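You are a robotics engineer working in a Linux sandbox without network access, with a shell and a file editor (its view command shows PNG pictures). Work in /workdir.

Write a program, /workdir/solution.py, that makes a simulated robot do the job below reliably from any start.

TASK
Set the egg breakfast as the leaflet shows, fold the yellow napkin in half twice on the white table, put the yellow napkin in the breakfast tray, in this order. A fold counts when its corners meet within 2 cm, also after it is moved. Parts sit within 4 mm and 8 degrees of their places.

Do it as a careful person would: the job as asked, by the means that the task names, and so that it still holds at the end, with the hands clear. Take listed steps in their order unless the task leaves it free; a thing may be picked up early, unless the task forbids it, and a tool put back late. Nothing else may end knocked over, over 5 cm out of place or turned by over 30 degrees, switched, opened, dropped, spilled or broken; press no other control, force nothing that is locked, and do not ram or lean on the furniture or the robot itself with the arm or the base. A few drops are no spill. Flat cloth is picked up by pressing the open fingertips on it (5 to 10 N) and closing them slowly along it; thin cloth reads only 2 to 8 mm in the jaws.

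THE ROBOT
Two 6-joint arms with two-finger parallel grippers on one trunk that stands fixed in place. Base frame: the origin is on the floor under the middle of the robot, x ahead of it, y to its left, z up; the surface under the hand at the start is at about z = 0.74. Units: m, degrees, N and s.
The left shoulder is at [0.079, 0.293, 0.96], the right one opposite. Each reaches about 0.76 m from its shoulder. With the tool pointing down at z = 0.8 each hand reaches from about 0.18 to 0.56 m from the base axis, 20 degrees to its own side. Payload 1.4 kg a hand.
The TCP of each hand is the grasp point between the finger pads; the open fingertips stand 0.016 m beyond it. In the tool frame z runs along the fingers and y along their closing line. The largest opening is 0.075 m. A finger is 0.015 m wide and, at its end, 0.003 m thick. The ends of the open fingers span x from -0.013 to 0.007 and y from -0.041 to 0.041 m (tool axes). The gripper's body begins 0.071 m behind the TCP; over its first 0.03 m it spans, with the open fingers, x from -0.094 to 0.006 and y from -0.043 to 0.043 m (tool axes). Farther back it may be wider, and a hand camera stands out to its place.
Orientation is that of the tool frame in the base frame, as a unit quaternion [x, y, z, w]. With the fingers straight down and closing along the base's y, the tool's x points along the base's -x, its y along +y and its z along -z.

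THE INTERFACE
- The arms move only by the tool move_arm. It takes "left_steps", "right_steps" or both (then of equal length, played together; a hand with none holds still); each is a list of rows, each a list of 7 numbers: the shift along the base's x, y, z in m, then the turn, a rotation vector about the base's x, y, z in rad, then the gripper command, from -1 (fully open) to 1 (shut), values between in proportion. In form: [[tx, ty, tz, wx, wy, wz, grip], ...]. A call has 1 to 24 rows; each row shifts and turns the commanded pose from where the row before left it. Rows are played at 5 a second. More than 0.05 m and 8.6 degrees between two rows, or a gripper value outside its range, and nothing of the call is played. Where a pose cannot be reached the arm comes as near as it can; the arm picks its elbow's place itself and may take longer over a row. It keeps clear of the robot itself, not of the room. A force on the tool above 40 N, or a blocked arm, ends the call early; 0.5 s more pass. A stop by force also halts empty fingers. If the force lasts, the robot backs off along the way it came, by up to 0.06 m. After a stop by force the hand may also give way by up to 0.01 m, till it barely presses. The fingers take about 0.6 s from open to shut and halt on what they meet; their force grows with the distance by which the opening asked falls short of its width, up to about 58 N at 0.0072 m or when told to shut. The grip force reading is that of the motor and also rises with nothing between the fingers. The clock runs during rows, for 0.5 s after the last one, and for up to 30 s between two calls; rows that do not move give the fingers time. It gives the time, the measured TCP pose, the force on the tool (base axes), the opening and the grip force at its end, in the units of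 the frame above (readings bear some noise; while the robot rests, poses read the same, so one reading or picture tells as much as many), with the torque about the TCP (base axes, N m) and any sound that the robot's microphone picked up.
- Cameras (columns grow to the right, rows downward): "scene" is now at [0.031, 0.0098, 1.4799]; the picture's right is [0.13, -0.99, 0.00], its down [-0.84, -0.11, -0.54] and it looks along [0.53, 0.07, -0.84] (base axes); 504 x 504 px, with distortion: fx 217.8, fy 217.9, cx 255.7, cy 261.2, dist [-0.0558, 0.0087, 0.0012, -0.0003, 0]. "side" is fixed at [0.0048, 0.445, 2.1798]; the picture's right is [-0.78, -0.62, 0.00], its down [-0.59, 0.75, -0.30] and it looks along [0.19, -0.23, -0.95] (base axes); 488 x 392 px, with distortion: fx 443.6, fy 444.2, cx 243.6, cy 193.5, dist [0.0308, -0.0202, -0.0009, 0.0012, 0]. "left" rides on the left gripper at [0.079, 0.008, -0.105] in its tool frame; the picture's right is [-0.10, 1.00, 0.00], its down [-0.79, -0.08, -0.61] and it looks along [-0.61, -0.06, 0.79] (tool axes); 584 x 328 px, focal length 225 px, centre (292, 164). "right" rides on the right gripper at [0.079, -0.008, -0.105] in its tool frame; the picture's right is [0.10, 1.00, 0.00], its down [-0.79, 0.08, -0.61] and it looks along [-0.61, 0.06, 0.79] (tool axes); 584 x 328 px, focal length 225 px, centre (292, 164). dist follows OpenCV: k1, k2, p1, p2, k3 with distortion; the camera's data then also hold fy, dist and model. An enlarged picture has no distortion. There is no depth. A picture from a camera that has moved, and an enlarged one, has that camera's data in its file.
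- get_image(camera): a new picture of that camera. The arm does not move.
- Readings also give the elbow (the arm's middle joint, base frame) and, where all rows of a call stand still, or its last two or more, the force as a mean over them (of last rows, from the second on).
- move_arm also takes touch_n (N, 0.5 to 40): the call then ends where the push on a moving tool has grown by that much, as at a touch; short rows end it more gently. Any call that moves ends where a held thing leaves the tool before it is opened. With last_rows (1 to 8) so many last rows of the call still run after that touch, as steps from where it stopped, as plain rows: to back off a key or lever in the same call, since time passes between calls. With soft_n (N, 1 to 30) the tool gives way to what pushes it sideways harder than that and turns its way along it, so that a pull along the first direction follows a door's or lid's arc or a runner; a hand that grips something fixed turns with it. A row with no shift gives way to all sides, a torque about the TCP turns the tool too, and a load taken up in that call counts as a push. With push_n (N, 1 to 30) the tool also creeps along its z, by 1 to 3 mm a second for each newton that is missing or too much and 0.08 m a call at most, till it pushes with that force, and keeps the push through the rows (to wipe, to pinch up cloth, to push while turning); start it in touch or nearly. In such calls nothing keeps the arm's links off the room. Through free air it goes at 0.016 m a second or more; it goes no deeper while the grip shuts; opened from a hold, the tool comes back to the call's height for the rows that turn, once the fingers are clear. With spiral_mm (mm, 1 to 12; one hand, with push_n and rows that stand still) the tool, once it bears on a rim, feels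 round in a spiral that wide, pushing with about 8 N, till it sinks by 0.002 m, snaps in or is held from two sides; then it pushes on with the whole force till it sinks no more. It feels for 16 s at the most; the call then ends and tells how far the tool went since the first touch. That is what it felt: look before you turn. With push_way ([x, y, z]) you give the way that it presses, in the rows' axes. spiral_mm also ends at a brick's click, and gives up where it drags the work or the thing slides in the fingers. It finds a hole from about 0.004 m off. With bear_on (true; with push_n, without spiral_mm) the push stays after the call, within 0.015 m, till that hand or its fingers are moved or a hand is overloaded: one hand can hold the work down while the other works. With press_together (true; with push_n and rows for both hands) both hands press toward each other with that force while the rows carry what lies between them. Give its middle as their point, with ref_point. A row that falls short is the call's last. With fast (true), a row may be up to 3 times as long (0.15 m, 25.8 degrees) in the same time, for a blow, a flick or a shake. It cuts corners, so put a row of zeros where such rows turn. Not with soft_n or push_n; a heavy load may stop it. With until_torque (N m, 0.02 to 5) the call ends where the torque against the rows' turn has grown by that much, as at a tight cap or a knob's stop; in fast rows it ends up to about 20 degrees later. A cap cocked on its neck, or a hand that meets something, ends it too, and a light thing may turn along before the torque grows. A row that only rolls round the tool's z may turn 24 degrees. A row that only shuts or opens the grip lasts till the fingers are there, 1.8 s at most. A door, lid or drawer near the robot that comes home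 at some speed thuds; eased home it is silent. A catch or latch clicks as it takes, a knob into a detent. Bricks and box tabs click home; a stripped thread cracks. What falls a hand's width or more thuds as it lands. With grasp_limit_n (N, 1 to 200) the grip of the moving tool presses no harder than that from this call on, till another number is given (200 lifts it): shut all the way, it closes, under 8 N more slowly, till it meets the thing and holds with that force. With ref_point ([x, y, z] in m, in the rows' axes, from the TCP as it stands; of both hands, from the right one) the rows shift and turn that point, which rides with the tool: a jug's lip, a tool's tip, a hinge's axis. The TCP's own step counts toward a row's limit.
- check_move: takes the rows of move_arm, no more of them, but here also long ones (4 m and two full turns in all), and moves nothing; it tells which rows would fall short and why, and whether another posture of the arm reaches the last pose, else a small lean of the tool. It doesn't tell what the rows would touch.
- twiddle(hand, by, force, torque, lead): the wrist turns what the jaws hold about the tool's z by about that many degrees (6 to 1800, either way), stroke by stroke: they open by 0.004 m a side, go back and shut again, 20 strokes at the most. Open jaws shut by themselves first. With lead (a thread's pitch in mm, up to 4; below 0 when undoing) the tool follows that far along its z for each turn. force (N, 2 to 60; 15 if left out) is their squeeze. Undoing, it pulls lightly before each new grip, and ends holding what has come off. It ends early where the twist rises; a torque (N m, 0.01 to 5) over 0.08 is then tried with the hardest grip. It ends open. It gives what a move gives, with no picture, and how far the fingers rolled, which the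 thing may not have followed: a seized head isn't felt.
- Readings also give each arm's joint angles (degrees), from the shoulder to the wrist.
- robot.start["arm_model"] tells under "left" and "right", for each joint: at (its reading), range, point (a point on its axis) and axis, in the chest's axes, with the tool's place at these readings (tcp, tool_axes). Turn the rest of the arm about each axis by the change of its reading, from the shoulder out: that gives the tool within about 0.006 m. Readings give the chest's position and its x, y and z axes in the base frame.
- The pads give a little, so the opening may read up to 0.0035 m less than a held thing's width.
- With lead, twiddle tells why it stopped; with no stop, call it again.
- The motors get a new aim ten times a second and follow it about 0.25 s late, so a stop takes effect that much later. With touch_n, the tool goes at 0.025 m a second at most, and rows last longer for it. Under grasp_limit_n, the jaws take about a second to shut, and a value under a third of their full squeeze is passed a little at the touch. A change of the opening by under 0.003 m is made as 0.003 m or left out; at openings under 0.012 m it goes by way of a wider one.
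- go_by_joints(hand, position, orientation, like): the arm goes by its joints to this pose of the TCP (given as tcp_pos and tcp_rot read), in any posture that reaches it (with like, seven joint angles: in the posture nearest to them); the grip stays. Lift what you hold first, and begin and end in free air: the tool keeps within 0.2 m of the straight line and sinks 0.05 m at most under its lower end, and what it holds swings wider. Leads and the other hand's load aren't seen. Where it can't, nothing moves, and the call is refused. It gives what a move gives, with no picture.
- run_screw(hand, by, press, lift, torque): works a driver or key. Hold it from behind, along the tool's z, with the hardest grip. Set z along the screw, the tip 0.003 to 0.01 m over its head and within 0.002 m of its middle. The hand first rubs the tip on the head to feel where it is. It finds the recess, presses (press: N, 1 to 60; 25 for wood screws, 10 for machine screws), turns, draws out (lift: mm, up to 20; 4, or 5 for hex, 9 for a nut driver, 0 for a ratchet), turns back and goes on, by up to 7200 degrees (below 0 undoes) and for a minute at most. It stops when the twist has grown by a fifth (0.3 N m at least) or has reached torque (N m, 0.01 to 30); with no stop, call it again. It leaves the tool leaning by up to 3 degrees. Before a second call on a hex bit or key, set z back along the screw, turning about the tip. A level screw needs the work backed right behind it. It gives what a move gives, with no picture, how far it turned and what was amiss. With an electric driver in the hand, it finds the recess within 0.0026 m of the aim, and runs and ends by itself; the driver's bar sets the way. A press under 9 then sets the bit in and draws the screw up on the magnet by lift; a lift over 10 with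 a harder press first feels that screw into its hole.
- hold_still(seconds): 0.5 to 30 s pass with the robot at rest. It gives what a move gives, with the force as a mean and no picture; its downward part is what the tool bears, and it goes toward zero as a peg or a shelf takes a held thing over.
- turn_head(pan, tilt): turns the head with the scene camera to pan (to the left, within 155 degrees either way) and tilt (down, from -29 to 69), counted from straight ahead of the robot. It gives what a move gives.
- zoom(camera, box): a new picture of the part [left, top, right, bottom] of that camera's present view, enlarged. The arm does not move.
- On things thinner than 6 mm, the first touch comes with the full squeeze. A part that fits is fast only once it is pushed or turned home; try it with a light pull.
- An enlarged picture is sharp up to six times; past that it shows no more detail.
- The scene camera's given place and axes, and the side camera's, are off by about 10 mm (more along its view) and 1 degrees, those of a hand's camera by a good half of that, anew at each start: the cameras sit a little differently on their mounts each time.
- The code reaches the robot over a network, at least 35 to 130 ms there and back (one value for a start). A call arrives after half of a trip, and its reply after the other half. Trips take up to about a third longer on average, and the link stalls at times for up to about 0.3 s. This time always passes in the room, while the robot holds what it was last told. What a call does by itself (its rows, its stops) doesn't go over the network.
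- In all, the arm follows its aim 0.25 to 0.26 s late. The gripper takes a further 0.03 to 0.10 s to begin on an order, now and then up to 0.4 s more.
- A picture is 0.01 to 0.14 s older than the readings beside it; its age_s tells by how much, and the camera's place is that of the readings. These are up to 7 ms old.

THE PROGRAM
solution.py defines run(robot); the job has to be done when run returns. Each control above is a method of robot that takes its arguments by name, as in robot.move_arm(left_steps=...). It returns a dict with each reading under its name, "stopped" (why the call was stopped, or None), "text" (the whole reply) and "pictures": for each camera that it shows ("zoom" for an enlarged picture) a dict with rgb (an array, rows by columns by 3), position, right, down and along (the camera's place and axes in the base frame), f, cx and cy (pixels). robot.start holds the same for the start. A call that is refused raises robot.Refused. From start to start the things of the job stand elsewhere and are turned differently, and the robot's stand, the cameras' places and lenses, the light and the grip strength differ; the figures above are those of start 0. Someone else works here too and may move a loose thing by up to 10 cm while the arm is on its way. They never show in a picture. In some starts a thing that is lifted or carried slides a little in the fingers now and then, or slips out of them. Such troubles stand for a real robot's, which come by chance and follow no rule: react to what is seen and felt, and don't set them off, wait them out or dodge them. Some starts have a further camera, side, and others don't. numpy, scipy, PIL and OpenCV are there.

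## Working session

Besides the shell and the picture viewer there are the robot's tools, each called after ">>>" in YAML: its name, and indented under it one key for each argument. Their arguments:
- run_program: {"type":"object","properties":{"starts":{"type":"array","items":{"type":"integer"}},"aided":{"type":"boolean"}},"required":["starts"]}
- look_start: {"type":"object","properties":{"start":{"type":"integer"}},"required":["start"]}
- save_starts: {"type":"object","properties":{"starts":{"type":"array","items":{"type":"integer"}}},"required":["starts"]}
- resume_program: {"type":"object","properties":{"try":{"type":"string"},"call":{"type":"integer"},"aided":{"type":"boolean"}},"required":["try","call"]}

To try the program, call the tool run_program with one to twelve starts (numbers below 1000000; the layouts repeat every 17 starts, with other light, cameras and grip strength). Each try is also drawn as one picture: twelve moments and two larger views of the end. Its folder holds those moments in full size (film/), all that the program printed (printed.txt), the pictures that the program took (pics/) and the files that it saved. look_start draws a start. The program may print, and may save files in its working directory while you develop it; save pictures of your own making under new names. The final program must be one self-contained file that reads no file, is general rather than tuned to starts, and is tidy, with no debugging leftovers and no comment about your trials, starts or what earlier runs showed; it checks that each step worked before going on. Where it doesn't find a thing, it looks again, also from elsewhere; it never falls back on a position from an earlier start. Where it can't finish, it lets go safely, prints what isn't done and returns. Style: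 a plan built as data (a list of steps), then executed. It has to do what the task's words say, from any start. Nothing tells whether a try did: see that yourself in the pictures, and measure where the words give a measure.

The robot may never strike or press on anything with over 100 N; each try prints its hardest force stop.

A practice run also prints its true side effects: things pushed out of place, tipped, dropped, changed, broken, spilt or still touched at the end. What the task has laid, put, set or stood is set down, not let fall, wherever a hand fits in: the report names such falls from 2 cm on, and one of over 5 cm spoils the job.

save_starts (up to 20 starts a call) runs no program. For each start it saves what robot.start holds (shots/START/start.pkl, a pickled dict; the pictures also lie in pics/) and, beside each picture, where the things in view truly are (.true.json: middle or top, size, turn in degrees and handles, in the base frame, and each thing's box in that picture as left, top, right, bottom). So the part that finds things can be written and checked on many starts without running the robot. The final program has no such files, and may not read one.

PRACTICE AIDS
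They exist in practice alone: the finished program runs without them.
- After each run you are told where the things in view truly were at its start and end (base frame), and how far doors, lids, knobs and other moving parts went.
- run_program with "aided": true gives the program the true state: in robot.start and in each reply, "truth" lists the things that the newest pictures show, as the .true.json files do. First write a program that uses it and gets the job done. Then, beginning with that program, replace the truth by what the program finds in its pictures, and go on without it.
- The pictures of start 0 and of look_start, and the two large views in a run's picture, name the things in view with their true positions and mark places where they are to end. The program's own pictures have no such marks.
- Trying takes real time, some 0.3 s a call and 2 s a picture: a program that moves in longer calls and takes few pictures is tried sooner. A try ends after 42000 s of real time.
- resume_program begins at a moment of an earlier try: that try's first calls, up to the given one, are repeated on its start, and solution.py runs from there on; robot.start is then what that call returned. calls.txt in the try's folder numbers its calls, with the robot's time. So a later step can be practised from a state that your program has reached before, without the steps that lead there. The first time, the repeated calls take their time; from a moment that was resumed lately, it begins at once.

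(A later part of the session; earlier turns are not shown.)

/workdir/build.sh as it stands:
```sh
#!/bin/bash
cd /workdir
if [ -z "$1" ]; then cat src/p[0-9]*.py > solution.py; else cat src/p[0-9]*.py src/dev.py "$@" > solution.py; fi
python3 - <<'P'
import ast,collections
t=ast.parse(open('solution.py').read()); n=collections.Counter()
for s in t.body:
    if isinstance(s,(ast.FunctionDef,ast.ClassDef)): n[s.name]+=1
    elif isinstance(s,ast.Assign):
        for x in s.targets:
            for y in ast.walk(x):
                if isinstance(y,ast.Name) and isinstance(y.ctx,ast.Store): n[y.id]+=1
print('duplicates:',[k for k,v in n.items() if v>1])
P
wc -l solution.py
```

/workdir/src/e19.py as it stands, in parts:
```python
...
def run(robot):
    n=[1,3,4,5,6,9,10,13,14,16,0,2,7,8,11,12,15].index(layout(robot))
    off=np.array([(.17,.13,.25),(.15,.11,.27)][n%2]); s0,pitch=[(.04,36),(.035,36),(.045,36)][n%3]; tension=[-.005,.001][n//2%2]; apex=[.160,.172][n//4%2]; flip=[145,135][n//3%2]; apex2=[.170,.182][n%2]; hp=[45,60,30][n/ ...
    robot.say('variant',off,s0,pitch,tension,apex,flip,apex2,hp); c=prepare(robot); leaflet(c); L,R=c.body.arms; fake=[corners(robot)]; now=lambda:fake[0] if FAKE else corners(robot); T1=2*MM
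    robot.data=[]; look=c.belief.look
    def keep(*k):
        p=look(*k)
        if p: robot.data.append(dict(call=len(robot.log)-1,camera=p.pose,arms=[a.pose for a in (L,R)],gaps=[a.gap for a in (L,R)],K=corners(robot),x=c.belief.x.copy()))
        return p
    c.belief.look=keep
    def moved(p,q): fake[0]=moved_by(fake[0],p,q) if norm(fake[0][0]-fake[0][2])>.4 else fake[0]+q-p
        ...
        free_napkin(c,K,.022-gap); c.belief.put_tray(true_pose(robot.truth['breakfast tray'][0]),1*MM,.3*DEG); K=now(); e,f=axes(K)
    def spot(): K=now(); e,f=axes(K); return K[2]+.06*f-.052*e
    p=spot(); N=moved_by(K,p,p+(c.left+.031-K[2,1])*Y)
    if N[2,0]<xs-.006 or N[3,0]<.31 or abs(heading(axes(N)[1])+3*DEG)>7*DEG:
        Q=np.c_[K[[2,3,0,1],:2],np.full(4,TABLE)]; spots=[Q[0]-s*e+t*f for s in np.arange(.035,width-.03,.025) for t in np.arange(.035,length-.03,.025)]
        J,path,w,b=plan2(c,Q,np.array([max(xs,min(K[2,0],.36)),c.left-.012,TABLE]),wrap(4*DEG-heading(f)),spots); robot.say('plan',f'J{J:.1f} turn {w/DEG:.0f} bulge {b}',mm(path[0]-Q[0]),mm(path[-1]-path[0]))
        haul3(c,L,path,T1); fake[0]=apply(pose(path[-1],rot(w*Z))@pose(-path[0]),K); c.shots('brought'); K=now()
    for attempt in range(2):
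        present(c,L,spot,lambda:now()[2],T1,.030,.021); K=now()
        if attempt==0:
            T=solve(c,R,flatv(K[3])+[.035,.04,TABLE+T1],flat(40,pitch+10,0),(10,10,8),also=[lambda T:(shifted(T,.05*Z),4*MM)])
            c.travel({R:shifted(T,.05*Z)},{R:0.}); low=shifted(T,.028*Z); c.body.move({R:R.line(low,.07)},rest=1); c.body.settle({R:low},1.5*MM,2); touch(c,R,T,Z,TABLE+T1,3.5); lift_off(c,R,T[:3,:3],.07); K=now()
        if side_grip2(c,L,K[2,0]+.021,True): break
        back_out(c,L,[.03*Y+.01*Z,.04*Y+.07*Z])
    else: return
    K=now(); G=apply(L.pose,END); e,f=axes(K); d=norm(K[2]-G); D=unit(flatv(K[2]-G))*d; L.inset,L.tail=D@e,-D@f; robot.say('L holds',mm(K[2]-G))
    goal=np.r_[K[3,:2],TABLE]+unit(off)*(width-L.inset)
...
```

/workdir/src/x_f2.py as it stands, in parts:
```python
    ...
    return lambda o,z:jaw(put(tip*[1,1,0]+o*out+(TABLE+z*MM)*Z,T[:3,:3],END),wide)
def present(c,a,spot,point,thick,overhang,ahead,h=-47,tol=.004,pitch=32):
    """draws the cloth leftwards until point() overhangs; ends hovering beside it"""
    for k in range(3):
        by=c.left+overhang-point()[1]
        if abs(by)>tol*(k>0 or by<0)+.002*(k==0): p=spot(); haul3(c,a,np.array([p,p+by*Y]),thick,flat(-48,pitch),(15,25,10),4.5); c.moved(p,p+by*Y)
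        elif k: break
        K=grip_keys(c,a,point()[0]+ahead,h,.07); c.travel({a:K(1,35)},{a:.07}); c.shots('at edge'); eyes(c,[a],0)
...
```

```bash
cd /workdir; sed -i 's/\[(.04,36),(.035,36),(.045,36)\]/[(.04,36),(.05,36),(.045,36)]/; s/T1,.030,.021); K=now()/T1,.030,.021,gain=1.12); K=now()/' src/e19.py; sed -i 's/tol=.004,pitch=32):/tol=.004,pitch=32,gain=1.):/; s/p=spot(); haul3(c,a,np.array(\[p,p+by\*Y\])/p=spot(); by\/=gain; haul3(c,a,np.array([p,p+by*Y])/' src/x_f2.py
show(){ grep -v '\]     [a-zA-Z0-9 ]* \[\[' | grep -vE 'touched|dragged|keys' | sed 's/F0 g2.0//g; s/\[0, 0, 0\], //g' | cut -c1-200; }
cat tmp/f16.txt | show; (N=14000 timeout 500 python3 tmp/fake2.py src/e19.py 13 14 > tmp/f16.txt 2>&1 &);  N=14000 timeout 500 python3 tmp/fake.py src/e19.py 4 2 > tmp/f4.txt 2>&1; sleep 5; cat tmp/f4.txt tmp/f16.txt | show | grep -E "Trace|Error|Trouble|rim|variant|straddled|laid|placed|reach|over bed|let go"
```

```text
16 [0 t=0 r=0] variant [0.15 0.11 0.27] 0.04 36 -0.005 0.16 135 0.182 60
[2 t=7 r=1] plan J3.7 turn 11 bulge 0 [ 199.8 -242.7    0. ] [69.1 31.6  0. ]
[28 t=67 r=11] side grip [l h-47 p27 x[0, 0, 0] m24 g42 c57 a287 J0] err [-0. -0.  0.] z15.3 
[28 t=67 r=11] L holds [-21.   19.8  -8. ]
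[30 t=73 r=12] sail m25 g44 [('z284.6 ', '[l h-48 p55 x[0, 0, 0] m36 g272 c235 a80 J0]')]
[33 t=78 r=12] straddled [r h39 p36 x[0, 0, 0] m28 g57 c10 a159 J0] z24.3 
[33 t=78 r=12] R holds (tool) [ 34.8 -17.8 -24.1]
[33 t=78 r=12] holds [(19.5, 22.6), (40.0, 20.0)] span 284.7 297.7 nu -6
[34 t=83 r=15] hung m7 g46 [('z369.0 ', '[l h-57 p44 x[7, -8, -1] m7 g205 c235 a150 J0]'), ('z367.5 ', '[r h-3 p25 x[0, 0, 0] m28 g144 c235 a142 J0]')]
[35 t=88 r=17] laid half m7 g144 [('z169.9 ', '[l h-77 p47 x[0, 0, 0] m8 g315 c182 a203 J0]'), ('z165.4 ', '[r h-2 p15 x[0, 0, 0] m40 g166 c133 a199 J0]')]
[36 t=91 r=18] came back m11 g68 [('z78.4 ', '[l h-54 p35 x[0, 0, 0] m34 g114 c90 a187 J0]'), ('z78.1 ', '[r h-3 p28 x[0, 0, 0] m35 g68 c68 a167 J0]')]
[36 t=91 r=18] by [array([0., 0.]), array([0., 0.])] [array([0., 0.]), array([0., 0.])] tails [array([-82.6,  92.4]), array([-108.3,   16.4])]
[37 t=94 r=19] placed m23 g42 [('z16.3 ', '[l h-48 p27 x[0, 0, 0] m23 g53 c31 a180 J0]'), ('z19.2 ', '[r h-3 p40 x[0, 0, 0] m42 g42 c28 a175 J0]')]
[39 t=97 r=20] let go m40 g22 [('z86.1 ', '[r h-3 p40 x[0, 0, 0] m40 g53 c96 a168 J0]')]
[41 t=101 r=20] let go m22 g29 [('z84.3 ', '[l h-48 p27 x[0, 0, 0] m22 g31 c98 a168 J0]')]
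[52 t=126 r=24] side grip [l h-47 p27 x[0, 0, 0] m25 g79 c52 a480 J0] err [-0. -0.  0.] z15.3 
[52 t=126 r=24] fold over: along 50.0 bite 19.6 yaw 0 S 334.2 ua 0.55
[53 t=130 r=25] top m16 g71 [('z194.0 ', '[l h0 p45 x[0, 0, 0] m39 g117 c197 a420 J0]')]
[54 t=133 r=25] over m29 g71 [('z84.2 ', '[l h33 p33 x[0, 0, 0] m29 g71 c88 a242 J0]')]
[55 t=135 r=26] nearly m26 g71 [('z50.5 ', '[l h35 p30 x[0, 0, 0] m26 g71 c53 a223 J0]')]
[55 t=135 r=26] by [0. 0.] [0. 0.]
[56 t=137 r=26] placed m26 g71 [('z21.6 ', '[l h35 p30 x[0, 0, 0] m26 g71 c24 a215 J0]')]
[58 t=140 r=27] let go m8 g56 [('z81.8 ', '[l h35 p30 x[1, 0, -1] m8 g56 c67 a182 J0]')]
[63 t=155 r=28] plan J6.8 turn -102 bulge -0.08 [ -2.9 246.1   0. ]
[80 t=198 r=34] side grip [l h-47 p27 x[0, 0, 0] m24 g44 c57 a480 J0] err [-0. -0.  0.] z15.3 
[80 t=198 r=34] carry: nu 18 bite 26.9 way -47
[81 t=203 r=35] lifted m25 g43 [('z285.0 ', '[l h-32 p55 x[0, 0, 0] m38 g198 c235 a480 J0]')]
[81 t=203 r=35] reach 7.0
[83 t=209 r=36] over bed m7 g202 [('z253.4 ', '[l h-34 p13 x[45, 1, -1] m7 g218 c197 a225 J1]')]
[84 t=213 r=37] half laid m7 g146 [('z136.3 ', '[l h-20 p46 x[10, 0, 1] m8 g146 c138 a178 J0]')]
[85 t=216 r=38] laid m14 g48 [('z34.9 ', '[l h-22 p42 x[0, 0, 0] m14 g48 c17 a164 J0]')]
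[87 t=220 r=38] let go m13 g29 [('z107.7 ', '[l h-22 p42 x[0, 0, 0] m13 g44 c66 a128 J0]')]
[89 t=226 r=39] bed [[-157.0, 180.0, -6.0], [-508.0, 222.0, -6.0], [-548.0, -136.0, -6.0], [-201.0, -178.0, -6.0]] tray [0.495, -0.242, 0.751]

4 [0 t=0 r=0] variant [0.17 0.13 0.25] 0.045 36 0.001 0.16 145 0.17 60
[26 t=66 r=10] straddled [r h39 p42 x[1, 6, 0] m65 g42 c8 a138 J0] z29.5 
[28 t=75 r=15] laid half m7 g131 [('z170.8 ', '[l h-56 p50 x[5, -11, -2] m7 g315 c196 a131 J0]'), ('z165.2 ', '[r h2 p15 x[0, 0, 0] m21 g180 c108 a168 J0]')]
[30 t=81 r=18] placed m23 g40 [('z16.4 ', '[l h-44 p27 x[0, 0, 0] m23 g40 c29 a128 J0]'), ('z19.3 ', '[r h2 p40 x[0, 0, 0] m41 g47 c29 a127 J0]')]
[32 t=84 r=18] let go m40 g26 [('z86.1 ', '[r h2 p40 x[0, 0, 0] m40 g57 c80 a80 J0]')]
[34 t=88 r=19] let go m23 g26 [('z84.5 ', '[l h-44 p27 x[0, 0, 0] m24 g30 c96 a80 J0]')]
[49 t=124 r=25] placed m21 g71 [('z21.6 ', '[l h36 p31 x[8, 1, -1] m28 g73 c8 a325 J0]')]
[51 t=128 r=26] let go m27 g58 [('z81.5 ', '[l h36 p31 x[0, 0, 0] m27 g58 c59 a272 J0]')]
[73 t=185 r=34] reach 12.0
[75 t=191 r=34] over bed m18 g168 [('z262.9 ', '[l h-14 p56 x[0, 0, 0] m18 g224 c202 a199 J0]')]
[76 t=195 r=35] half laid m17 g84 [('z137.9 ', '[l h-14 p56 x[0, 0, 0] m17 g84 c144 a171 J0]')]
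[77 t=198 r=36] laid m7 g12 [('z39.7 ', '[l h-1 p76 x[-35, 4, -3] m7 g13 c31 a209 J1]')]
[79 t=202 r=36] let go m7 g16 [('z110.5 ', '[l h-1 p76 x[0, 0, 0] m7 g27 c70 a212 J0]')]
2 [0 t=0 r=0] variant [0.15 0.11 0.27] 0.045 36 0.001 0.16 135 0.182 30
[8 t=18 r=2] rim [r h6 p70 x[0, 0, 0] m58 g150 c15 a396 J0] z26.4 
[42 t=96 r=14] straddled [r h39 p36 x[0, 0, 0] m39 g58 c52 a152 J0] z28.3 
[44 t=105 r=20] laid half m7 g133 [('z170.2 ', '[l h-70 p48 x[2, -4, 0] m8 g315 c186 a170 J0]'), ('z165.4 ', '[r h-2 p15 x[0, 0, 0] m36 g171 c133 a186 J0]')]
[46 t=111 r=22] placed m24 g42 [('z16.2 ', '[l h-48 p27 x[0, 0, 0] m24 g52 c32 a170 J0]'), ('z19.2 ', '[r h-3 p40 x[0, 0, 0] m41 g42 c36 a169 J0]')]
[48 t=115 r=23] let go m39 g22 [('z86.1 ', '[r h-3 p40 x[0, 0, 0] m39 g53 c93 a126 J0]')]
[50 t=118 r=23] let go m23 g29 [('z84.1 ', '[l h-48 p27 x[0, 0, 0] m23 g31 c100 a126 J0]')]
[65 t=154 r=28] placed m26 g71 [('z21.4 ', '[l h35 p30 x[0, 0, 0] m26 g71 c17 a249 J0]')]
[67 t=158 r=29] let go m26 g56 [('z81.5 ', '[l h35 p30 x[0, 0, 0] m26 g56 c63 a207 J0]')]
[89 t=217 r=36] reach -3.0
[91 t=223 r=36] over bed m7 g156 [('z256.4 ', '[l h-18 p25 x[4, -1, 0] m7 g262 c194 a283 J0]')]
[92 t=227 r=38] half laid m8 g158 [('z132.3 ', '[l h-18 p28 x[0, 0, 0] m17 g158 c107 a218 J0]')]
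[93 t=230 r=39] laid m11 g72 [('z34.9 ', '[l h-14 p42 x[0, 0, 0] m11 g72 c17 a205 J0]')]
[95 t=234 r=39] let go m9 g50 [('z107.8 ', '[l h-14 p42 x[0, 0, 0] m9 g60 c66 a173 J0]')]
13 [0 t=0 r=0] variant [0.15 0.11 0.27] 0.05 36 0.001 0.172 145 0.182 45
[25 t=65 r=11] straddled [r h45 p40 x[-4, 5, -1] m51 g40 c10 a136 J0] z33.4 
[27 t=74 r=16] laid half m7 g133 [('z182.1 ', '[l h-61 p49 x[5, -9, 0] m9 g315 c186 a116 J0]'), ('z177.6 ', '[r h-8 p15 x[0, 0, 0] m28 g190 c133 a147 J0]')]
[29 t=80 r=19] placed m23 g45 [('z16.2 ', '[l h-48 p27 x[0, 0, 0] m23 g53 c33 a138 J0]'), ('z19.0 ', '[r h-10 p40 x[0, 0, 0] m37 g45 c23 a138 J0]')]
[31 t=84 r=20] let go m36 g24 [('z85.9 ', '[r h-10 p40 x[0, 0, 0] m36 g53 c90 a85 J0]')]
[33 t=87 r=21] let go m23 g30 [('z84.2 ', '[l h-48 p27 x[0, 0, 0] m23 g31 c99 a85 J0]')]
[48 t=123 r=27] placed m20 g71 [('z21.5 ', '[l h35 p30 x[8, 0, -2] m27 g72 c8 a285 J0]')]
[50 t=127 r=27] let go m26 g57 [('z81.5 ', '[l h35 p30 x[0, 0, 0] m26 g57 c39 a235 J0]')]
[72 t=186 r=36] reach -3.0
[74 t=192 r=36] over bed m8 g155 [('z258.9 ', '[l h-21 p36 x[7, 0, -1] m8 g292 c114 a294 J0]')]
[75 t=195 r=37] half laid m8 g174 [('z135.4 ', '[l h-19 p42 x[0, 0, 0] m22 g174 c114 a243 J0]')]
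[76 t=199 r=38] laid m21 g75 [('z35.0 ', '[l h-19 p42 x[0, 0, 0] m21 g75 c10 a250 J0]')]
[78 t=203 r=38] let go m20 g54 [('z107.8 ', '[l h-19 p42 x[0, 0, 0] m20 g64 c64 a230 J0]')]
14 [0 t=0 r=0] variant [0.17 0.13 0.25] 0.045 36 -0.005 0.16 145 0.17 60
[26 t=64 r=10] straddled [r h41 p35 x[-1, -1, 0] m62 g47 c19 a158 J0] z28.2 
[28 t=73 r=15] laid half m7 g126 [('z170.9 ', '[l h-56 p51 x[4, -11, -2] m7 g316 c196 a149 J0]'), ('z165.3 ', '[r h9 p15 x[0, 0, 0] m33 g175 c134 a181 J0]')]
[30 t=79 r=18] placed m23 g40 [('z16.4 ', '[l h-44 p27 x[0, 0, 0] m23 g40 c26 a131 J0]'), ('z19.3 ', '[r h10 p40 x[0, 0, 0] m46 g45 c26 a129 J0]')]
[32 t=83 r=18] let go m44 g26 [('z86.1 ', '[r h10 p40 x[0, 0, 0] m44 g58 c89 a91 J0]')]
[34 t=87 r=19] let go m23 g25 [('z84.5 ', '[l h-44 p27 x[0, 0, 0] m24 g28 c94 a91 J0]')]
[49 t=122 r=24] placed m20 g71 [('z20.5 ', '[l h38 p27 x[4, 0, -1] m24 g71 c8 a319 J0]')]
[51 t=126 r=25] let go m23 g56 [('z80.5 ', '[l h38 p27 x[0, 0, 0] m23 g56 c9 a266 J0]')]
[73 t=184 r=33] reach 12.0
[75 t=190 r=34] over bed m9 g176 [('z258.4 ', '[l h-23 p33 x[24, 0, 0] m9 g309 c136 a356 J0]')]
[76 t=194 r=34] half laid m9 g246 [('z137.9 ', '[l h-10 p56 x[0, 0, 0] m29 g246 c129 a320 J0]')]
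[77 t=197 r=35] laid m29 g132 [('z35.0 ', '[l h-19 p42 x[0, 0, 0] m29 g132 c10 a318 J0]')]
[79 t=201 r=36] let go m30 g120 [('z107.9 ', '[l h-19 p42 x[0, 0, 0] m30 g124 c64 a300 J0]')]
```

```bash
cd /workdir; ./build.sh src/x_cloth.py src/x_face.py src/x_cone.py src/x_two.py src/x_fold.py src/x_f2.py src/e19.py
```

```text
duplicates: []
1615 solution.py
```

>>> run_program:
  starts: [18,20,21,22,23,26,27,30,31,33,17,19]
  aided: true

```text
start 18: the program ran to its end; ended at 264 s after 138 calls; force stops 0; side effects: et napkin on the floor; picture: runs/022_start18/film.png
truly, at the start (base frame, m): breakfast tray middle [0.444, -0.028, 0.751], turned -95.0 degrees; egg cup middle [0.431, -0.229, 0.765], turned -87.0 degrees; brown boiled egg middle [0.509, -0.293, 0.776], turned -87.0 degrees; egg cup middle [0.434, -0.297, 0.765], turned -87.0 degrees; white boiled egg middle [0.424, -0.413, 0.768], turned 34.0 degrees; salt shaker middle [0.58, -0.22, 0.772], turned -87.0 degrees; pepper shaker middle [0.584, -0.288, 0.772], turned -87.0 degrees; wooden egg spoon middle [0.353, -0.268, 0.756], turned -87.0 degrees; yellow napkin middle [0.444, 0.319, 0.742], its own corners [[0.623, 0.143, 0.74], [0.624, 0.496, 0.74], [0.264, 0.493, 0.74], [0.263, 0.144, 0.74]], 100% lying open; white table top [0.596, -0.19, 0.74], turned 90.0 degrees; breakfast tray top [0.387, -0.024, 0.746], turned -95.0 degrees; egg cup tray middle [0.457, -0.261, 0.748], turned -87.0 degrees
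truly, at the end (base frame, m): breakfast tray middle [0.444, -0.028, 0.751], turned -95.0 degrees; egg cup middle [0.431, -0.229, 0.765], turned -87.0 degrees; brown boiled egg middle [0.509, -0.293, 0.776], turned -87.0 degrees; egg cup middle [0.434, -0.297, 0.765], turned -87.0 degrees; white boiled egg middle [0.424, -0.413, 0.768], turned 34.0 degrees; salt shaker middle [0.58, -0.22, 0.772], turned -87.0 degrees; pepper shaker middle [0.584, -0.288, 0.772], turned -87.0 degrees; wooden egg spoon middle [0.353, -0.268, 0.756], turned -87.0 degrees; yellow napkin middle [0.419, 0.56, 0.017], its own corners [[0.315, 0.575, 0.008], [0.342, 0.612, 0.0], [0.338, 0.62, 0.0], [0.336, 0.553, 0.024]], 19% lying open; white table top [0.596, -0.19, 0.74], turned 90.0 degrees; breakfast tray top [0.387, -0.024, 0.746], turned -95.0 degrees
Traceback (most recent call last):
  File "solution.py", line 885, in run
    try: fn(rec)
         ~~^^^^^
  File "solution.py", line 1611, in run
    present(c,L,lambda:now().mean(0)+.062*d,point,4*T1,.033,0,pitch=40); d=rot(-8*DEG*Z)@d; S=now().mean(0)
    ~~~~~~~^^^^^^^^^^^^^^^^^^^^^^^^^^^^^^^^^^^^^^^^^^^^^^^^^^^^^^^^^^^^
  File "solution.py", line 1462, in present
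    if abs(by)>tol*(k>0 or by<0)+.002*(k==0): p=spot(); by/=gain; haul3(c,a,np.array([p,p+by*Y]),thick,flat(-48,pitch),(15,25,10),4.5); c.moved(p,p+by*Y)
                                                                  ~~~~~^^^^^^^^^^^^^^^^^^^^^^^^^^^^^^^^^^^^^^^^^^^^^^^^^^^^^^^^^^^^^^^
  File "solution.py", line 1451, in haul3
    touch(c,a,A,Z,TABLE+thick); p0=apply(a.pose,END); path=path+flatv(p0-path[0]); way=unit(path[-1]-path[-2]); end=path[-1].copy(); path[-1]+=2*MM*way
    ~~~~~^^^^^^^^^^^^^^^^^^^^^
  File "solution.py", line 1333, in touch
    else: raise Trouble('no touch')
          ^^^^^^^^^^^^^^^^^^^^^^^^^
<run_path>.Trouble: no touch

start 20: the program ran to its end; ended at 357 s after 202 calls; force stops 0; side effects: et napkin on the floor; picture: runs/022_start20/film.png
truly, at the start (base frame, m): breakfast tray middle [0.502, -0.083, 0.751], turned -82.0 degrees; egg cup middle [0.483, -0.276, 0.765], turned -90.0 degrees; brown boiled egg middle [0.47, -0.344, 0.772], turned -161.0 degrees; egg cup middle [0.489, -0.45, 0.761], turned -88.0 degrees; white boiled egg middle [0.558, -0.276, 0.776], turned -90.0 degrees; salt shaker middle [0.633, -0.276, 0.772], turned -90.0 degrees; pepper shaker middle [0.633, -0.344, 0.772], turned -90.0 degrees; wooden egg spoon middle [0.403, -0.311, 0.756], turned -90.0 degrees; yellow napkin middle [0.484, 0.279, 0.742], its own corners [[0.669, 0.109, 0.74], [0.657, 0.463, 0.74], [0.298, 0.447, 0.74], [0.309, 0.098, 0.74]], 100% lying open; white table top [0.646, -0.24, 0.74], turned 90.0 degrees; breakfast tray top [0.445, -0.091, 0.746], turned -82.0 degrees; egg cup tray middle [0.508, -0.31, 0.748], turned -90.0 degrees
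truly, at the end (base frame, m): breakfast tray middle [0.502, -0.083, 0.751], turned -82.0 degrees; egg cup middle [0.483, -0.276, 0.765], turned -90.0 degrees; brown boiled egg middle [0.47, -0.344, 0.772], turned -161.0 degrees; egg cup middle [0.489, -0.45, 0.761], turned -88.0 degrees; white boiled egg middle [0.558, -0.276, 0.776], turned -90.0 degrees; salt shaker middle [0.633, -0.276, 0.772], turned -90.0 degrees; pepper shaker middle [0.633, -0.344, 0.772], turned -90.0 degrees; wooden egg spoon middle [0.403, -0.311, 0.756], turned -90.0 degrees; yellow napkin middle [0.467, 0.496, 0.039], its own corners [[0.307, 0.48, 0.0], [0.53, 0.43, 0.095], [0.486, 0.457, 0.111], [0.393, 0.5, 0.0]], 22% lying open; white table top [0.646, -0.24, 0.74], turned 90.0 degrees; breakfast tray top [0.445, -0.091, 0.746], turned -82.0 degrees

start 21: the program ran to its end; ended at 254 s after 140 calls; force stops 0; side effects: et napkin on the floor; picture: runs/022_start21/film.png
truly, at the start (base frame, m): breakfast tray middle [0.393, -0.063, 0.751], turned -92.0 degrees; egg cup middle [0.384, -0.296, 0.765], turned 29.0 degrees; brown boiled egg middle [0.45, -0.438, 0.768], turned 110.0 degrees; egg cup middle [0.37, -0.423, 0.761], turned -35.0 degrees; white boiled egg middle [0.461, -0.27, 0.776], turned -89.0 degrees; salt shaker middle [0.536, -0.268, 0.772], turned -89.0 degrees; pepper shaker middle [0.537, -0.336, 0.772], turned -89.0 degrees; wooden egg spoon middle [0.306, -0.308, 0.756], turned -89.0 degrees; yellow napkin middle [0.409, 0.259, 0.742], its own corners [[0.607, 0.104, 0.74], [0.567, 0.456, 0.74], [0.21, 0.412, 0.74], [0.249, 0.064, 0.74]], 100% lying open; white table top [0.546, -0.24, 0.74], turned 90.0 degrees; breakfast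 tray top [0.336, -0.061, 0.746], turned -92.0 degrees; egg cup tray middle [0.411, -0.305, 0.748], turned -89.0 degrees
truly, at the end (base frame, m): breakfast tray middle [0.393, -0.063, 0.751], turned -92.0 degrees; egg cup middle [0.384, -0.296, 0.765], turned 29.0 degrees; brown boiled egg middle [0.45, -0.438, 0.768], turned 110.0 degrees; egg cup middle [0.37, -0.423, 0.761], turned -35.0 degrees; white boiled egg middle [0.461, -0.27, 0.776], turned -89.0 degrees; salt shaker middle [0.536, -0.268, 0.772], turned -89.0 degrees; pepper shaker middle [0.537, -0.336, 0.772], turned -89.0 degrees; wooden egg spoon middle [0.306, -0.308, 0.756], turned -89.0 degrees; yellow napkin middle [0.41, 0.539, 0.02], its own corners [[0.353, 0.596, 0.006], [0.34, 0.561, 0.003], [0.293, 0.512, 0.01], [0.327, 0.588, 0.0]], 20% lying open; white table top [0.546, -0.24, 0.74], turned 90.0 degrees; breakfast tray top [0.336, -0.061, 0.746], turned -92.0 degrees
Traceback (most recent call last):
  File "solution.py", line 885, in run
    try: fn(rec)
         ~~^^^^^
  File "solution.py", line 1611, in run
    present(c,L,lambda:now().mean(0)+.062*d,point,4*T1,.033,0,pitch=40); d=rot(-8*DEG*Z)@d; S=now().mean(0)
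    ~~~~~~~^^^^^^^^^^^^^^^^^^^^^^^^^^^^^^^^^^^^^^^^^^^^^^^^^^^^^^^^^^^^
  File "solution.py", line 1462, in present
    if abs(by)>tol*(k>0 or by<0)+.002*(k==0): p=spot(); by/=gain; haul3(c,a,np.array([p,p+by*Y]),thick,flat(-48,pitch),(15,25,10),4.5); c.moved(p,p+by*Y)
                                                                  ~~~~~^^^^^^^^^^^^^^^^^^^^^^^^^^^^^^^^^^^^^^^^^^^^^^^^^^^^^^^^^^^^^^^
  File "solution.py", line 1451, in haul3
    touch(c,a,A,Z,TABLE+thick); p0=apply(a.pose,END); path=path+flatv(p0-path[0]); way=unit(path[-1]-path[-2]); end=path[-1].copy(); path[-1]+=2*MM*way
    ~~~~~^^^^^^^^^^^^^^^^^^^^^
  File "solution.py", line 1333, in touch
    else: raise Trouble('no touch')
          ^^^^^^^^^^^^^^^^^^^^^^^^^
<run_path>.Trouble: no touch

start 22: the program ran to its end; ended at 372 s after 217 calls; force stops 0; side effects: none; picture: runs/022_start22/film.png
truly, at the start (base frame, m): breakfast tray middle [0.479, -0.115, 0.751], turned -90.0 degrees; egg cup middle [0.425, -0.315, 0.765], turned -91.0 degrees; brown boiled egg middle [0.51, -0.504, 0.768], turned 26.0 degrees; egg cup middle [0.423, -0.383, 0.765], turned -91.0 degrees; white boiled egg middle [0.5, -0.317, 0.776], turned -91.0 degrees; salt shaker middle [0.575, -0.319, 0.772], turned -91.0 degrees; pepper shaker middle [0.573, -0.387, 0.772], turned -91.0 degrees; wooden egg spoon middle [0.344, -0.348, 0.756], turned -91.0 degrees; yellow napkin middle [0.443, 0.202, 0.742], its own corners [[0.612, 0.016, 0.74], [0.632, 0.369, 0.74], [0.273, 0.386, 0.74], [0.252, 0.038, 0.74]], 100% lying open; white table top [0.596, -0.29, 0.74], turned 90.0 degrees; breakfast tray top [0.421, -0.115, 0.746], turned -90.0 degrees; egg cup tray middle [0.449, -0.35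, 0.748], turned -91.0 degrees
truly, at the end (base frame, m): breakfast tray middle [0.479, -0.115, 0.751], turned -90.0 degrees; egg cup middle [0.425, -0.315, 0.765], turned -91.0 degrees; brown boiled egg middle [0.51, -0.504, 0.768], turned 26.0 degrees; egg cup middle [0.423, -0.383, 0.765], turned -91.0 degrees; white boiled egg middle [0.5, -0.317, 0.776], turned -91.0 degrees; salt shaker middle [0.575, -0.319, 0.772], turned -91.0 degrees; pepper shaker middle [0.573, -0.387, 0.772], turned -91.0 degrees; wooden egg spoon middle [0.344, -0.348, 0.756], turned -91.0 degrees; yellow napkin middle [0.409, 0.39, 0.381], its own corners [[0.369, 0.455, 0.432], [0.343, 0.436, 0.271], [0.371, 0.438, 0.281], [0.418, 0.455, 0.377]], 18% lying open; white table top [0.596, -0.29, 0.74], turned 90.0 degrees; breakfast tray top [0.421, -0.115, 0.746], turned -90.0 degrees

start 23: the program ran to its end; ended at 399 s after 202 calls; force stops 0; side effects: et napkin on the floor; picture: runs/022_start23/film.png
truly, at the start (base frame, m): breakfast tray middle [0.467, -0.162, 0.751], turned -89.0 degrees; egg cup middle [0.482, -0.537, 0.761], turned -26.0 degrees; brown boiled egg middle [0.508, -0.444, 0.776], turned -90.0 degrees; egg cup middle [0.407, -0.39, 0.765], turned 98.0 degrees; white boiled egg middle [0.407, -0.529, 0.768], turned 108.0 degrees; salt shaker middle [0.583, -0.376, 0.772], turned -90.0 degrees; pepper shaker middle [0.583, -0.444, 0.772], turned -90.0 degrees; wooden egg spoon middle [0.353, -0.41, 0.756], turned -90.0 degrees; yellow napkin middle [0.442, 0.173, 0.742], its own corners [[0.633, 0.011, 0.74], [0.608, 0.363, 0.74], [0.25, 0.334, 0.74], [0.274, -0.014, 0.74]], 100% lying open; white table top [0.596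, -0.34, 0.74], turned 90.0 degrees; breakfast tray top [0.409, -0.162, 0.746], turned -89.0 degrees; egg cup tray middle [0.458, -0.41, 0.748], turned -90.0 degrees
truly, at the end (base frame, m): breakfast tray middle [0.467, -0.162, 0.751], turned -89.0 degrees; egg cup middle [0.482, -0.537, 0.761], turned -26.0 degrees; brown boiled egg middle [0.508, -0.444, 0.776], turned -90.0 degrees; egg cup middle [0.407, -0.39, 0.765], turned 98.0 degrees; white boiled egg middle [0.407, -0.529, 0.768], turned 108.0 degrees; salt shaker middle [0.583, -0.376, 0.772], turned -90.0 degrees; pepper shaker middle [0.583, -0.444, 0.772], turned -90.0 degrees; wooden egg spoon middle [0.353, -0.41, 0.756], turned -90.0 degrees; yellow napkin middle [0.394, 0.273, 0.02], its own corners [[0.313, 0.229, 0.047], [0.333, 0.267, 0.001], [0.311, 0.276, 0.0], [0.289, 0.292, 0.0]], 19% lying open; white table top [0.596, -0.34, 0.74], turned 90.0 degrees; breakfast tray top [0.409, -0.162, 0.746], turned -89.0 degrees; egg cup tray middle [0.458, -0.41, 0.748], turned -90.0 degrees

start 26: the program ran to its end; ended at 230 s after 130 calls; force stops 0; side effects: et napkin on the floor; picture: runs/022_start26/film.png
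truly, at the start (base frame, m): breakfast tray middle [0.526, -0.123, 0.751], turned -92.0 degrees; egg cup middle [0.513, -0.317, 0.765], turned -172.0 degrees; brown boiled egg middle [0.451, -0.481, 0.768], turned -64.0 degrees; egg cup middle [0.496, -0.393, 0.765], turned -89.0 degrees; white boiled egg middle [0.549, -0.484, 0.768], turned -4.0 degrees; salt shaker middle [0.645, -0.323, 0.772], turned -89.0 degrees; pepper shaker middle [0.646, -0.391, 0.772], turned -89.0 degrees; wooden egg spoon middle [0.416, -0.36, 0.756], turned -89.0 degrees; yellow napkin middle [0.529, 0.217, 0.742], its own corners [[0.695, 0.029, 0.74], [0.72, 0.382, 0.74], [0.361, 0.403, 0.74], [0.336, 0.055, 0.74]], 100% lying open; white table top [0.646, -0.29, 0.74], turned 90.0 degrees; breakfast tray top [0.469, -0.121, 0.746], turned -92.0 degrees; egg cup tray middle [0.521, -0.359, 0.748], turned -89.0 degrees
truly, at the end (base frame, m): breakfast tray middle [0.526, -0.123, 0.751], turned -92.0 degrees; egg cup middle [0.513, -0.317, 0.765], turned -172.0 degrees; brown boiled egg middle [0.451, -0.481, 0.768], turned -64.0 degrees; egg cup middle [0.496, -0.393, 0.765], turned -89.0 degrees; white boiled egg middle [0.549, -0.484, 0.768], turned -4.0 degrees; salt shaker middle [0.645, -0.323, 0.772], turned -89.0 degrees; pepper shaker middle [0.646, -0.391, 0.772], turned -89.0 degrees; wooden egg spoon middle [0.416, -0.36, 0.756], turned -89.0 degrees; yellow napkin middle [0.313, 0.483, 0.019], its own corners [[0.204, 0.563, 0.017], [0.357, 0.45, 0.0], [0.359, 0.465, 0.026], [0.207, 0.56, 0.0]], 26% lying open; white table top [0.646, -0.29, 0.74], turned 90.0 degrees; breakfast tray top [0.469, -0.121, 0.746], turned -92.0 degrees
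Traceback (most recent call last):
  File "solution.py", line 885, in run
    try: fn(rec)
         ~~^^^^^
  File "solution.py", line 1611, in run
    present(c,L,lambda:now().mean(0)+.062*d,point,4*T1,.033,0,pitch=40); d=rot(-8*DEG*Z)@d; S=now().mean(0)
    ~~~~~~~^^^^^^^^^^^^^^^^^^^^^^^^^^^^^^^^^^^^^^^^^^^^^^^^^^^^^^^^^^^^
  File "solution.py", line 1462, in present
    if abs(by)>tol*(k>0 or by<0)+.002*(k==0): p=spot(); by/=gain; haul3(c,a,np.array([p,p+by*Y]),thick,flat(-48,pitch),(15,25,10),4.5); c.moved(p,p+by*Y)
                                                                  ~~~~~^^^^^^^^^^^^^^^^^^^^^^^^^^^^^^^^^^^^^^^^^^^^^^^^^^^^^^^^^^^^^^^
  File "solution.py", line 1451, in haul3
    touch(c,a,A,Z,TABLE+thick); p0=apply(a.pose,END); path=path+flatv(p0-path[0]); way=unit(path[-1]-path[-2]); end=path[-1].copy(); path[-1]+=2*MM*way
    ~~~~~^^^^^^^^^^^^^^^^^^^^^
  File "solution.py", line 1333, in touch
    else: raise Trouble('no touch')
          ^^^^^^^^^^^^^^^^^^^^^^^^^
<run_path>.Trouble: no touch

start 27: the program ran to its end; ended at 346 s after 194 calls; force stops 5, the hardest at 40 N; side effects: et napkin on the floor; picture: runs/022_start27/film.png
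truly, at the start (base frame, m): breakfast tray middle [0.525, -0.217, 0.751], turned -93.0 degrees; egg cup middle [0.482, -0.416, 0.765], turned -89.0 degrees; brown boiled egg middle [0.56, -0.587, 0.768], turned 35.0 degrees; egg cup middle [0.452, -0.602, 0.761], turned 121.0 degrees; white boiled egg middle [0.512, -0.475, 0.772], turned -4.0 degrees; salt shaker middle [0.632, -0.412, 0.772], turned -89.0 degrees; pepper shaker middle [0.634, -0.48, 0.772], turned -89.0 degrees; wooden egg spoon middle [0.403, -0.453, 0.756], turned -89.0 degrees; yellow napkin middle [0.523, 0.123, 0.742], its own corners [[0.702, -0.053, 0.74], [0.703, 0.3, 0.74], [0.343, 0.298, 0.74], [0.341, -0.052, 0.74]], 100% lying open; white table top [0.646, -0.39, 0.74], turned 90.0 degrees; breakfast tray top [0.467, -0.214, 0.746], turned -93.0 degrees; egg cup tray middle [0.508, -0.45, 0.748], turned -89.0 degrees
truly, at the end (base frame, m): breakfast tray middle [0.525, -0.217, 0.751], turned -93.0 degrees; egg cup middle [0.482, -0.416, 0.765], turned -89.0 degrees; brown boiled egg middle [0.56, -0.587, 0.768], turned 35.0 degrees; egg cup middle [0.452, -0.602, 0.761], turned 121.0 degrees; white boiled egg middle [0.512, -0.475, 0.772], turned -4.0 degrees; salt shaker middle [0.632, -0.412, 0.772], turned -89.0 degrees; pepper shaker middle [0.634, -0.48, 0.772], turned -89.0 degrees; wooden egg spoon middle [0.403, -0.453, 0.756], turned -89.0 degrees; yellow napkin middle [0.442, 0.378, 0.021], its own corners [[0.44, 0.504, 0.0], [0.384, 0.299, 0.0], [0.412, 0.3, 0.0], [0.42, 0.356, 0.0]], 21% lying open; white table top [0.646, -0.39, 0.74], turned 90.0 degrees; breakfast tray top [0.467, -0.214, 0.746], turned -93.0 degrees

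start 30: the program ran to its end; ended at 306 s after 167 calls; force stops 0; side effects: et napkin on the floor; picture: runs/022_start30/film.png
truly, at the start (base frame, m): breakfast tray middle [0.41, -0.108, 0.751], turned 92.0 degrees; egg cup middle [0.356, -0.319, 0.765], turned -115.0 degrees; brown boiled egg middle [0.384, -0.514, 0.768], turned 157.0 degrees; egg cup middle [0.456, -0.465, 0.761], turned 6.0 degrees; white boiled egg middle [0.454, -0.322, 0.776], turned -92.0 degrees; salt shaker middle [0.529, -0.324, 0.772], turned -92.0 degrees; pepper shaker middle [0.527, -0.392, 0.772], turned -92.0 degrees; wooden egg spoon middle [0.298, -0.351, 0.756], turned -92.0 degrees; yellow napkin middle [0.421, 0.199, 0.742], its own corners [[0.6, 0.023, 0.74], [0.601, 0.376, 0.74], [0.24, 0.373, 0.74], [0.24, 0.024, 0.74]], 100% lying open; white table top [0.546, -0.29, 0.74], turned 90.0 degrees; breakfast tray top [0.467, -0.106, 0.746], turned 92.0 degrees; egg cup tray middle [0.403, -0.354, 0.748], turned -92.0 degrees
truly, at the end (base frame, m): breakfast tray middle [0.41, -0.108, 0.751], turned 92.0 degrees; egg cup middle [0.356, -0.319, 0.765], turned -115.0 degrees; brown boiled egg middle [0.384, -0.514, 0.768], turned 157.0 degrees; egg cup middle [0.456, -0.465, 0.761], turned 6.0 degrees; white boiled egg middle [0.454, -0.322, 0.776], turned -92.0 degrees; salt shaker middle [0.529, -0.324, 0.772], turned -92.0 degrees; pepper shaker middle [0.527, -0.392, 0.772], turned -92.0 degrees; wooden egg spoon middle [0.298, -0.351, 0.756], turned -92.0 degrees; yellow napkin middle [0.368, 0.308, 0.015], its own corners [[0.326, 0.332, 0.007], [0.293, 0.386, 0.0], [0.291, 0.374, 0.0], [0.309, 0.336, 0.0]], 20% lying open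; white table top [0.546, -0.29, 0.74], turned 90.0 degrees; breakfast tray top [0.467, -0.106, 0.746], turned 92.0 degrees; egg cup tray middle [0.403, -0.354, 0.748], turned -92.0 degrees
Traceback (most recent call last):
  File "solution.py", line 885, in run
    try: fn(rec)
         ~~^^^^^
  File "solution.py", line 1612, in run
    if side_grip2(c,L,S[0]+.022*d[0]/-d[1],False): break
       ~~~~~~~~~~^^^^^^^^^^^^^^^^^^^^^^^^^^^^^^^^
  File "solution.py", line 1471, in side_grip2
    body.move({a:([U,U] if first or clear>6 else a.line(U,.05)+[U])+a.line(up,.05,start=U)},rest=1,free=False); err=a.pose[:3,3]-up[:3,3]
    ~~~~~~~~~^^^^^^^^^^^^^^^^^^^^^^^^^^^^^^^^^^^^^^^^^^^^^^^^^^^^^^^^^^^^^^^^^^^^^^^^^^^^^^^^^^^^^^^^^^^^^^^^^
  File "solution.py", line 648, in move
    reply = self.play(aims, openings, **options)
  File "solution.py", line 638, in play
    raise Trouble('an arm came too near the robot itself')
<run_path>.Trouble: an arm came too near the robot itself

start 31: the program ran to its end; ended at 285 s after 159 calls; force stops 0; side effects: et napkin on the floor; picture: runs/022_start31/film.png
truly, at the start (base frame, m): breakfast tray middle [0.477, -0.071, 0.751], turned 92.0 degrees; egg cup middle [0.405, -0.352, 0.765], turned 90.0 degrees; brown boiled egg middle [0.398, -0.307, 0.765], turned 53.0 degrees; egg cup middle [0.5, -0.441, 0.761], turned 12.0 degrees; white boiled egg middle [0.428, -0.456, 0.768], turned -26.0 degrees; salt shaker middle [0.583, -0.276, 0.772], turned -90.0 degrees; pepper shaker middle [0.583, -0.344, 0.772], turned -90.0 degrees; wooden egg spoon middle [0.353, -0.311, 0.756], turned -90.0 degrees; yellow napkin middle [0.471, 0.249, 0.742], its own corners [[0.65, 0.073, 0.74], [0.651, 0.426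, 0.74], [0.29, 0.423, 0.74], [0.29, 0.074, 0.74]], 100% lying open; white table top [0.596, -0.24, 0.74], turned 90.0 degrees; breakfast tray top [0.535, -0.069, 0.746], turned 92.0 degrees; egg cup tray middle [0.458, -0.31, 0.748], turned -90.0 degrees
truly, at the end (base frame, m): breakfast tray middle [0.477, -0.071, 0.751], turned 92.0 degrees; egg cup middle [0.405, -0.352, 0.765], turned 90.0 degrees; brown boiled egg middle [0.398, -0.307, 0.765], turned 53.0 degrees; egg cup middle [0.5, -0.441, 0.761], turned 12.0 degrees; white boiled egg middle [0.428, -0.456, 0.768], turned -26.0 degrees; salt shaker middle [0.583, -0.276, 0.772], turned -90.0 degrees; pepper shaker middle [0.583, -0.344, 0.772], turned -90.0 degrees; wooden egg spoon middle [0.353, -0.311, 0.756], turned -90.0 degrees; yellow napkin middle [0.402, 0.537, 0.027], its own corners [[0.325, 0.667, 0.015], [0.46, 0.44, 0.0], [0.476, 0.475, 0.012], [0.478, 0.555, 0.0]], 23% lying open; white table top [0.596, -0.24, 0.74], turned 90.0 degrees; breakfast tray top [0.535, -0.069, 0.746], turned 92.0 degrees
Traceback (most recent call last):
  File "solution.py", line 885, in run
    try: fn(rec)
         ~~^^^^^
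  File "solution.py", line 1611, in run
    present(c,L,lambda:now().mean(0)+.062*d,point,4*T1,.033,0,pitch=40); d=rot(-8*DEG*Z)@d; S=now().mean(0)
    ~~~~~~~^^^^^^^^^^^^^^^^^^^^^^^^^^^^^^^^^^^^^^^^^^^^^^^^^^^^^^^^^^^^
  File "solution.py", line 1462, in present
    if abs(by)>tol*(k>0 or by<0)+.002*(k==0): p=spot(); by/=gain; haul3(c,a,np.array([p,p+by*Y]),thick,flat(-48,pitch),(15,25,10),4.5); c.moved(p,p+by*Y)
                                                                  ~~~~~^^^^^^^^^^^^^^^^^^^^^^^^^^^^^^^^^^^^^^^^^^^^^^^^^^^^^^^^^^^^^^^
  File "solution.py", line 1451, in haul3
    touch(c,a,A,Z,TABLE+thick); p0=apply(a.pose,END); path=path+flatv(p0-path[0]); way=unit(path[-1]-path[-2]); end=path[-1].copy(); path[-1]+=2*MM*way
    ~~~~~^^^^^^^^^^^^^^^^^^^^^
  File "solution.py", line 1333, in touch
    else: raise Trouble('no touch')
          ^^^^^^^^^^^^^^^^^^^^^^^^^
<run_path>.Trouble: no touch

start 33: the program ran to its end; ended at 306 s after 166 calls; force stops 0; side effects: none; picture: runs/022_start33/film.png
truly, at the start (base frame, m): breakfast tray middle [0.495, -0.242, 0.751], turned -92.0 degrees; egg cup middle [0.439, -0.506, 0.765], turned 89.0 degrees; brown boiled egg middle [0.508, -0.494, 0.776], turned -90.0 degrees; egg cup middle [0.478, -0.614, 0.761], turned 131.0 degrees; white boiled egg middle [0.508, -0.426, 0.776], turned -90.0 degrees; salt shaker middle [0.583, -0.426, 0.772], turned -90.0 degrees; pepper shaker middle [0.583, -0.494, 0.772], turned -90.0 degrees; wooden egg spoon middle [0.353, -0.461, 0.756], turned -90.0 degrees; yellow napkin middle [0.473, 0.112, 0.742], its own corners [[0.623, -0.089, 0.74], [0.678, 0.26, 0.74], [0.321, 0.312, 0.74], [0.267, -0.033, 0.74]], 100% lying open; white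 table top [0.596, -0.39, 0.74], turned 90.0 degrees; breakfast tray top [0.437, -0.24, 0.746], turned -92.0 degrees; egg cup tray middle [0.458, -0.46, 0.748], turned -90.0 degrees
truly, at the end (base frame, m): breakfast tray middle [0.495, -0.242, 0.751], turned -92.0 degrees; egg cup middle [0.439, -0.506, 0.765], turned 89.0 degrees; brown boiled egg middle [0.508, -0.494, 0.776], turned -90.0 degrees; egg cup middle [0.478, -0.614, 0.761], turned 131.0 degrees; white boiled egg middle [0.508, -0.426, 0.776], turned -90.0 degrees; salt shaker middle [0.583, -0.426, 0.772], turned -90.0 degrees; pepper shaker middle [0.583, -0.494, 0.772], turned -90.0 degrees; wooden egg spoon middle [0.353, -0.461, 0.756], turned -90.0 degrees; yellow napkin middle [0.441, 0.298, 0.395], its own corners [[0.357, 0.348, 0.338], [0.37, 0.326, 0.32], [0.428, 0.324, 0.33], [0.391, 0.346, 0.323]], 17% lying open; white table top [0.596, -0.39, 0.74], turned 90.0 degrees; breakfast tray top [0.437, -0.24, 0.746], turned -92.0 degrees; egg cup tray middle [0.458, -0.46, 0.748], turned -90.0 degrees

start 17: the program ran to its end; ended at 223 s after 131 calls; force stops 0; side effects: none; picture: runs/022_start17/film.png
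truly, at the start (base frame, m): breakfast tray middle [0.46, -0.02, 0.751], turned -96.0 degrees; egg cup middle [0.412, -0.222, 0.765], turned -91.0 degrees; brown boiled egg middle [0.511, -0.377, 0.768], turned -163.0 degrees; egg cup middle [0.43, -0.41, 0.761], turned 118.0 degrees; white boiled egg middle [0.487, -0.223, 0.776], turned -91.0 degrees; salt shaker middle [0.562, -0.225, 0.772], turned -91.0 degrees; pepper shaker middle [0.561, -0.292, 0.772], turned -91.0 degrees; wooden egg spoon middle [0.331, -0.255, 0.756], turned -91.0 degrees; yellow napkin middle [0.44, 0.292, 0.742], its own corners [[0.619, 0.116, 0.74], [0.619, 0.469, 0.74], [0.259, 0.466, 0.74], [0.259, 0.116, 0.74]], 100% lying open; white table top [0.596, -0.19, 0.74], turned 90.0 degrees; breakfast tray top [0.403, -0.014, 0.746], turned -96.0 degrees; egg cup tray middle [0.436, -0.257, 0.748], turned -91.0 degrees
truly, at the end (base frame, m): breakfast tray middle [0.49, 0.009, 0.751], turned -107.0 degrees; egg cup middle [0.412, -0.222, 0.765], turned -91.0 degrees; brown boiled egg middle [0.511, -0.377, 0.768], turned -163.0 degrees; egg cup middle [0.43, -0.41, 0.761], turned 118.0 degrees; white boiled egg middle [0.487, -0.223, 0.776], turned -91.0 degrees; salt shaker middle [0.562, -0.225, 0.772], turned -91.0 degrees; pepper shaker middle [0.561, -0.292, 0.772], turned -91.0 degrees; wooden egg spoon middle [0.331, -0.255, 0.756], turned -91.0 degrees; yellow napkin middle [0.416, 0.425, 0.756], its own corners [[0.504, 0.284, 0.74], [0.386, 0.568, 0.686], [0.514, 0.499, 0.755], [0.276, 0.365, 0.74]], 36% lying open; white table top [0.596, -0.19, 0.74], turned 90.0 degrees; breakfast tray top [0.435, 0.026, 0.746], turned -107.0 degrees

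start 19: the program ran to its end; ended at 228 s after 129 calls; force stops 0; side effects: none; picture: runs/022_start19/film.png
truly, at the start (base frame, m): breakfast tray middle [0.522, -0.155, 0.751], turned -84.0 degrees; egg cup middle [0.528, -0.554, 0.761], turned 168.0 degrees; brown boiled egg middle [0.538, -0.445, 0.776], turned -94.0 degrees; egg cup middle [0.465, -0.41, 0.765], turned 130.0 degrees; white boiled egg middle [0.542, -0.377, 0.776], turned -94.0 degrees; salt shaker middle [0.617, -0.382, 0.772], turned -94.0 degrees; pepper shaker middle [0.613, -0.45, 0.772], turned -94.0 degrees; wooden egg spoon middle [0.385, -0.401, 0.756], turned -94.0 degrees; yellow napkin middle [0.515, 0.129, 0.742], its own corners [[0.693, -0.049, 0.74], [0.696, 0.305, 0.74], [0.336, 0.304, 0.74], [0.333, -0.045, 0.74]], 100% lying open; white table top [0.646, -0.34, 0.74], turned 90.0 degrees; breakfast tray top [0.465, -0.162, 0.746], turned -84.0 degrees; egg cup tray middle [0.49, -0.407, 0.748], turned -94.0 degrees
truly, at the end (base frame, m): breakfast tray middle [0.497, -0.128, 0.751], turned -76.0 degrees; egg cup middle [0.528, -0.554, 0.761], turned 168.0 degrees; brown boiled egg middle [0.538, -0.445, 0.776], turned -94.0 degrees; egg cup middle [0.465, -0.41, 0.765], turned 130.0 degrees; white boiled egg middle [0.542, -0.377, 0.776], turned -94.0 degrees; salt shaker middle [0.617, -0.382, 0.772], turned -94.0 degrees; pepper shaker middle [0.613, -0.45, 0.772], turned -94.0 degrees; wooden egg spoon middle [0.385, -0.401, 0.756], turned -94.0 degrees; yellow napkin middle [0.478, 0.132, 0.747], its own corners [[0.374, 0.006, 0.743], [0.424, 0.253, 0.74], [0.412, 0.323, 0.744], [0.396, -0.013, 0.748]], 36% lying open; white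 table top [0.646, -0.34, 0.74], turned 90.0 degrees; breakfast tray top [0.441, -0.141, 0.746], turned -76.0 degrees
```

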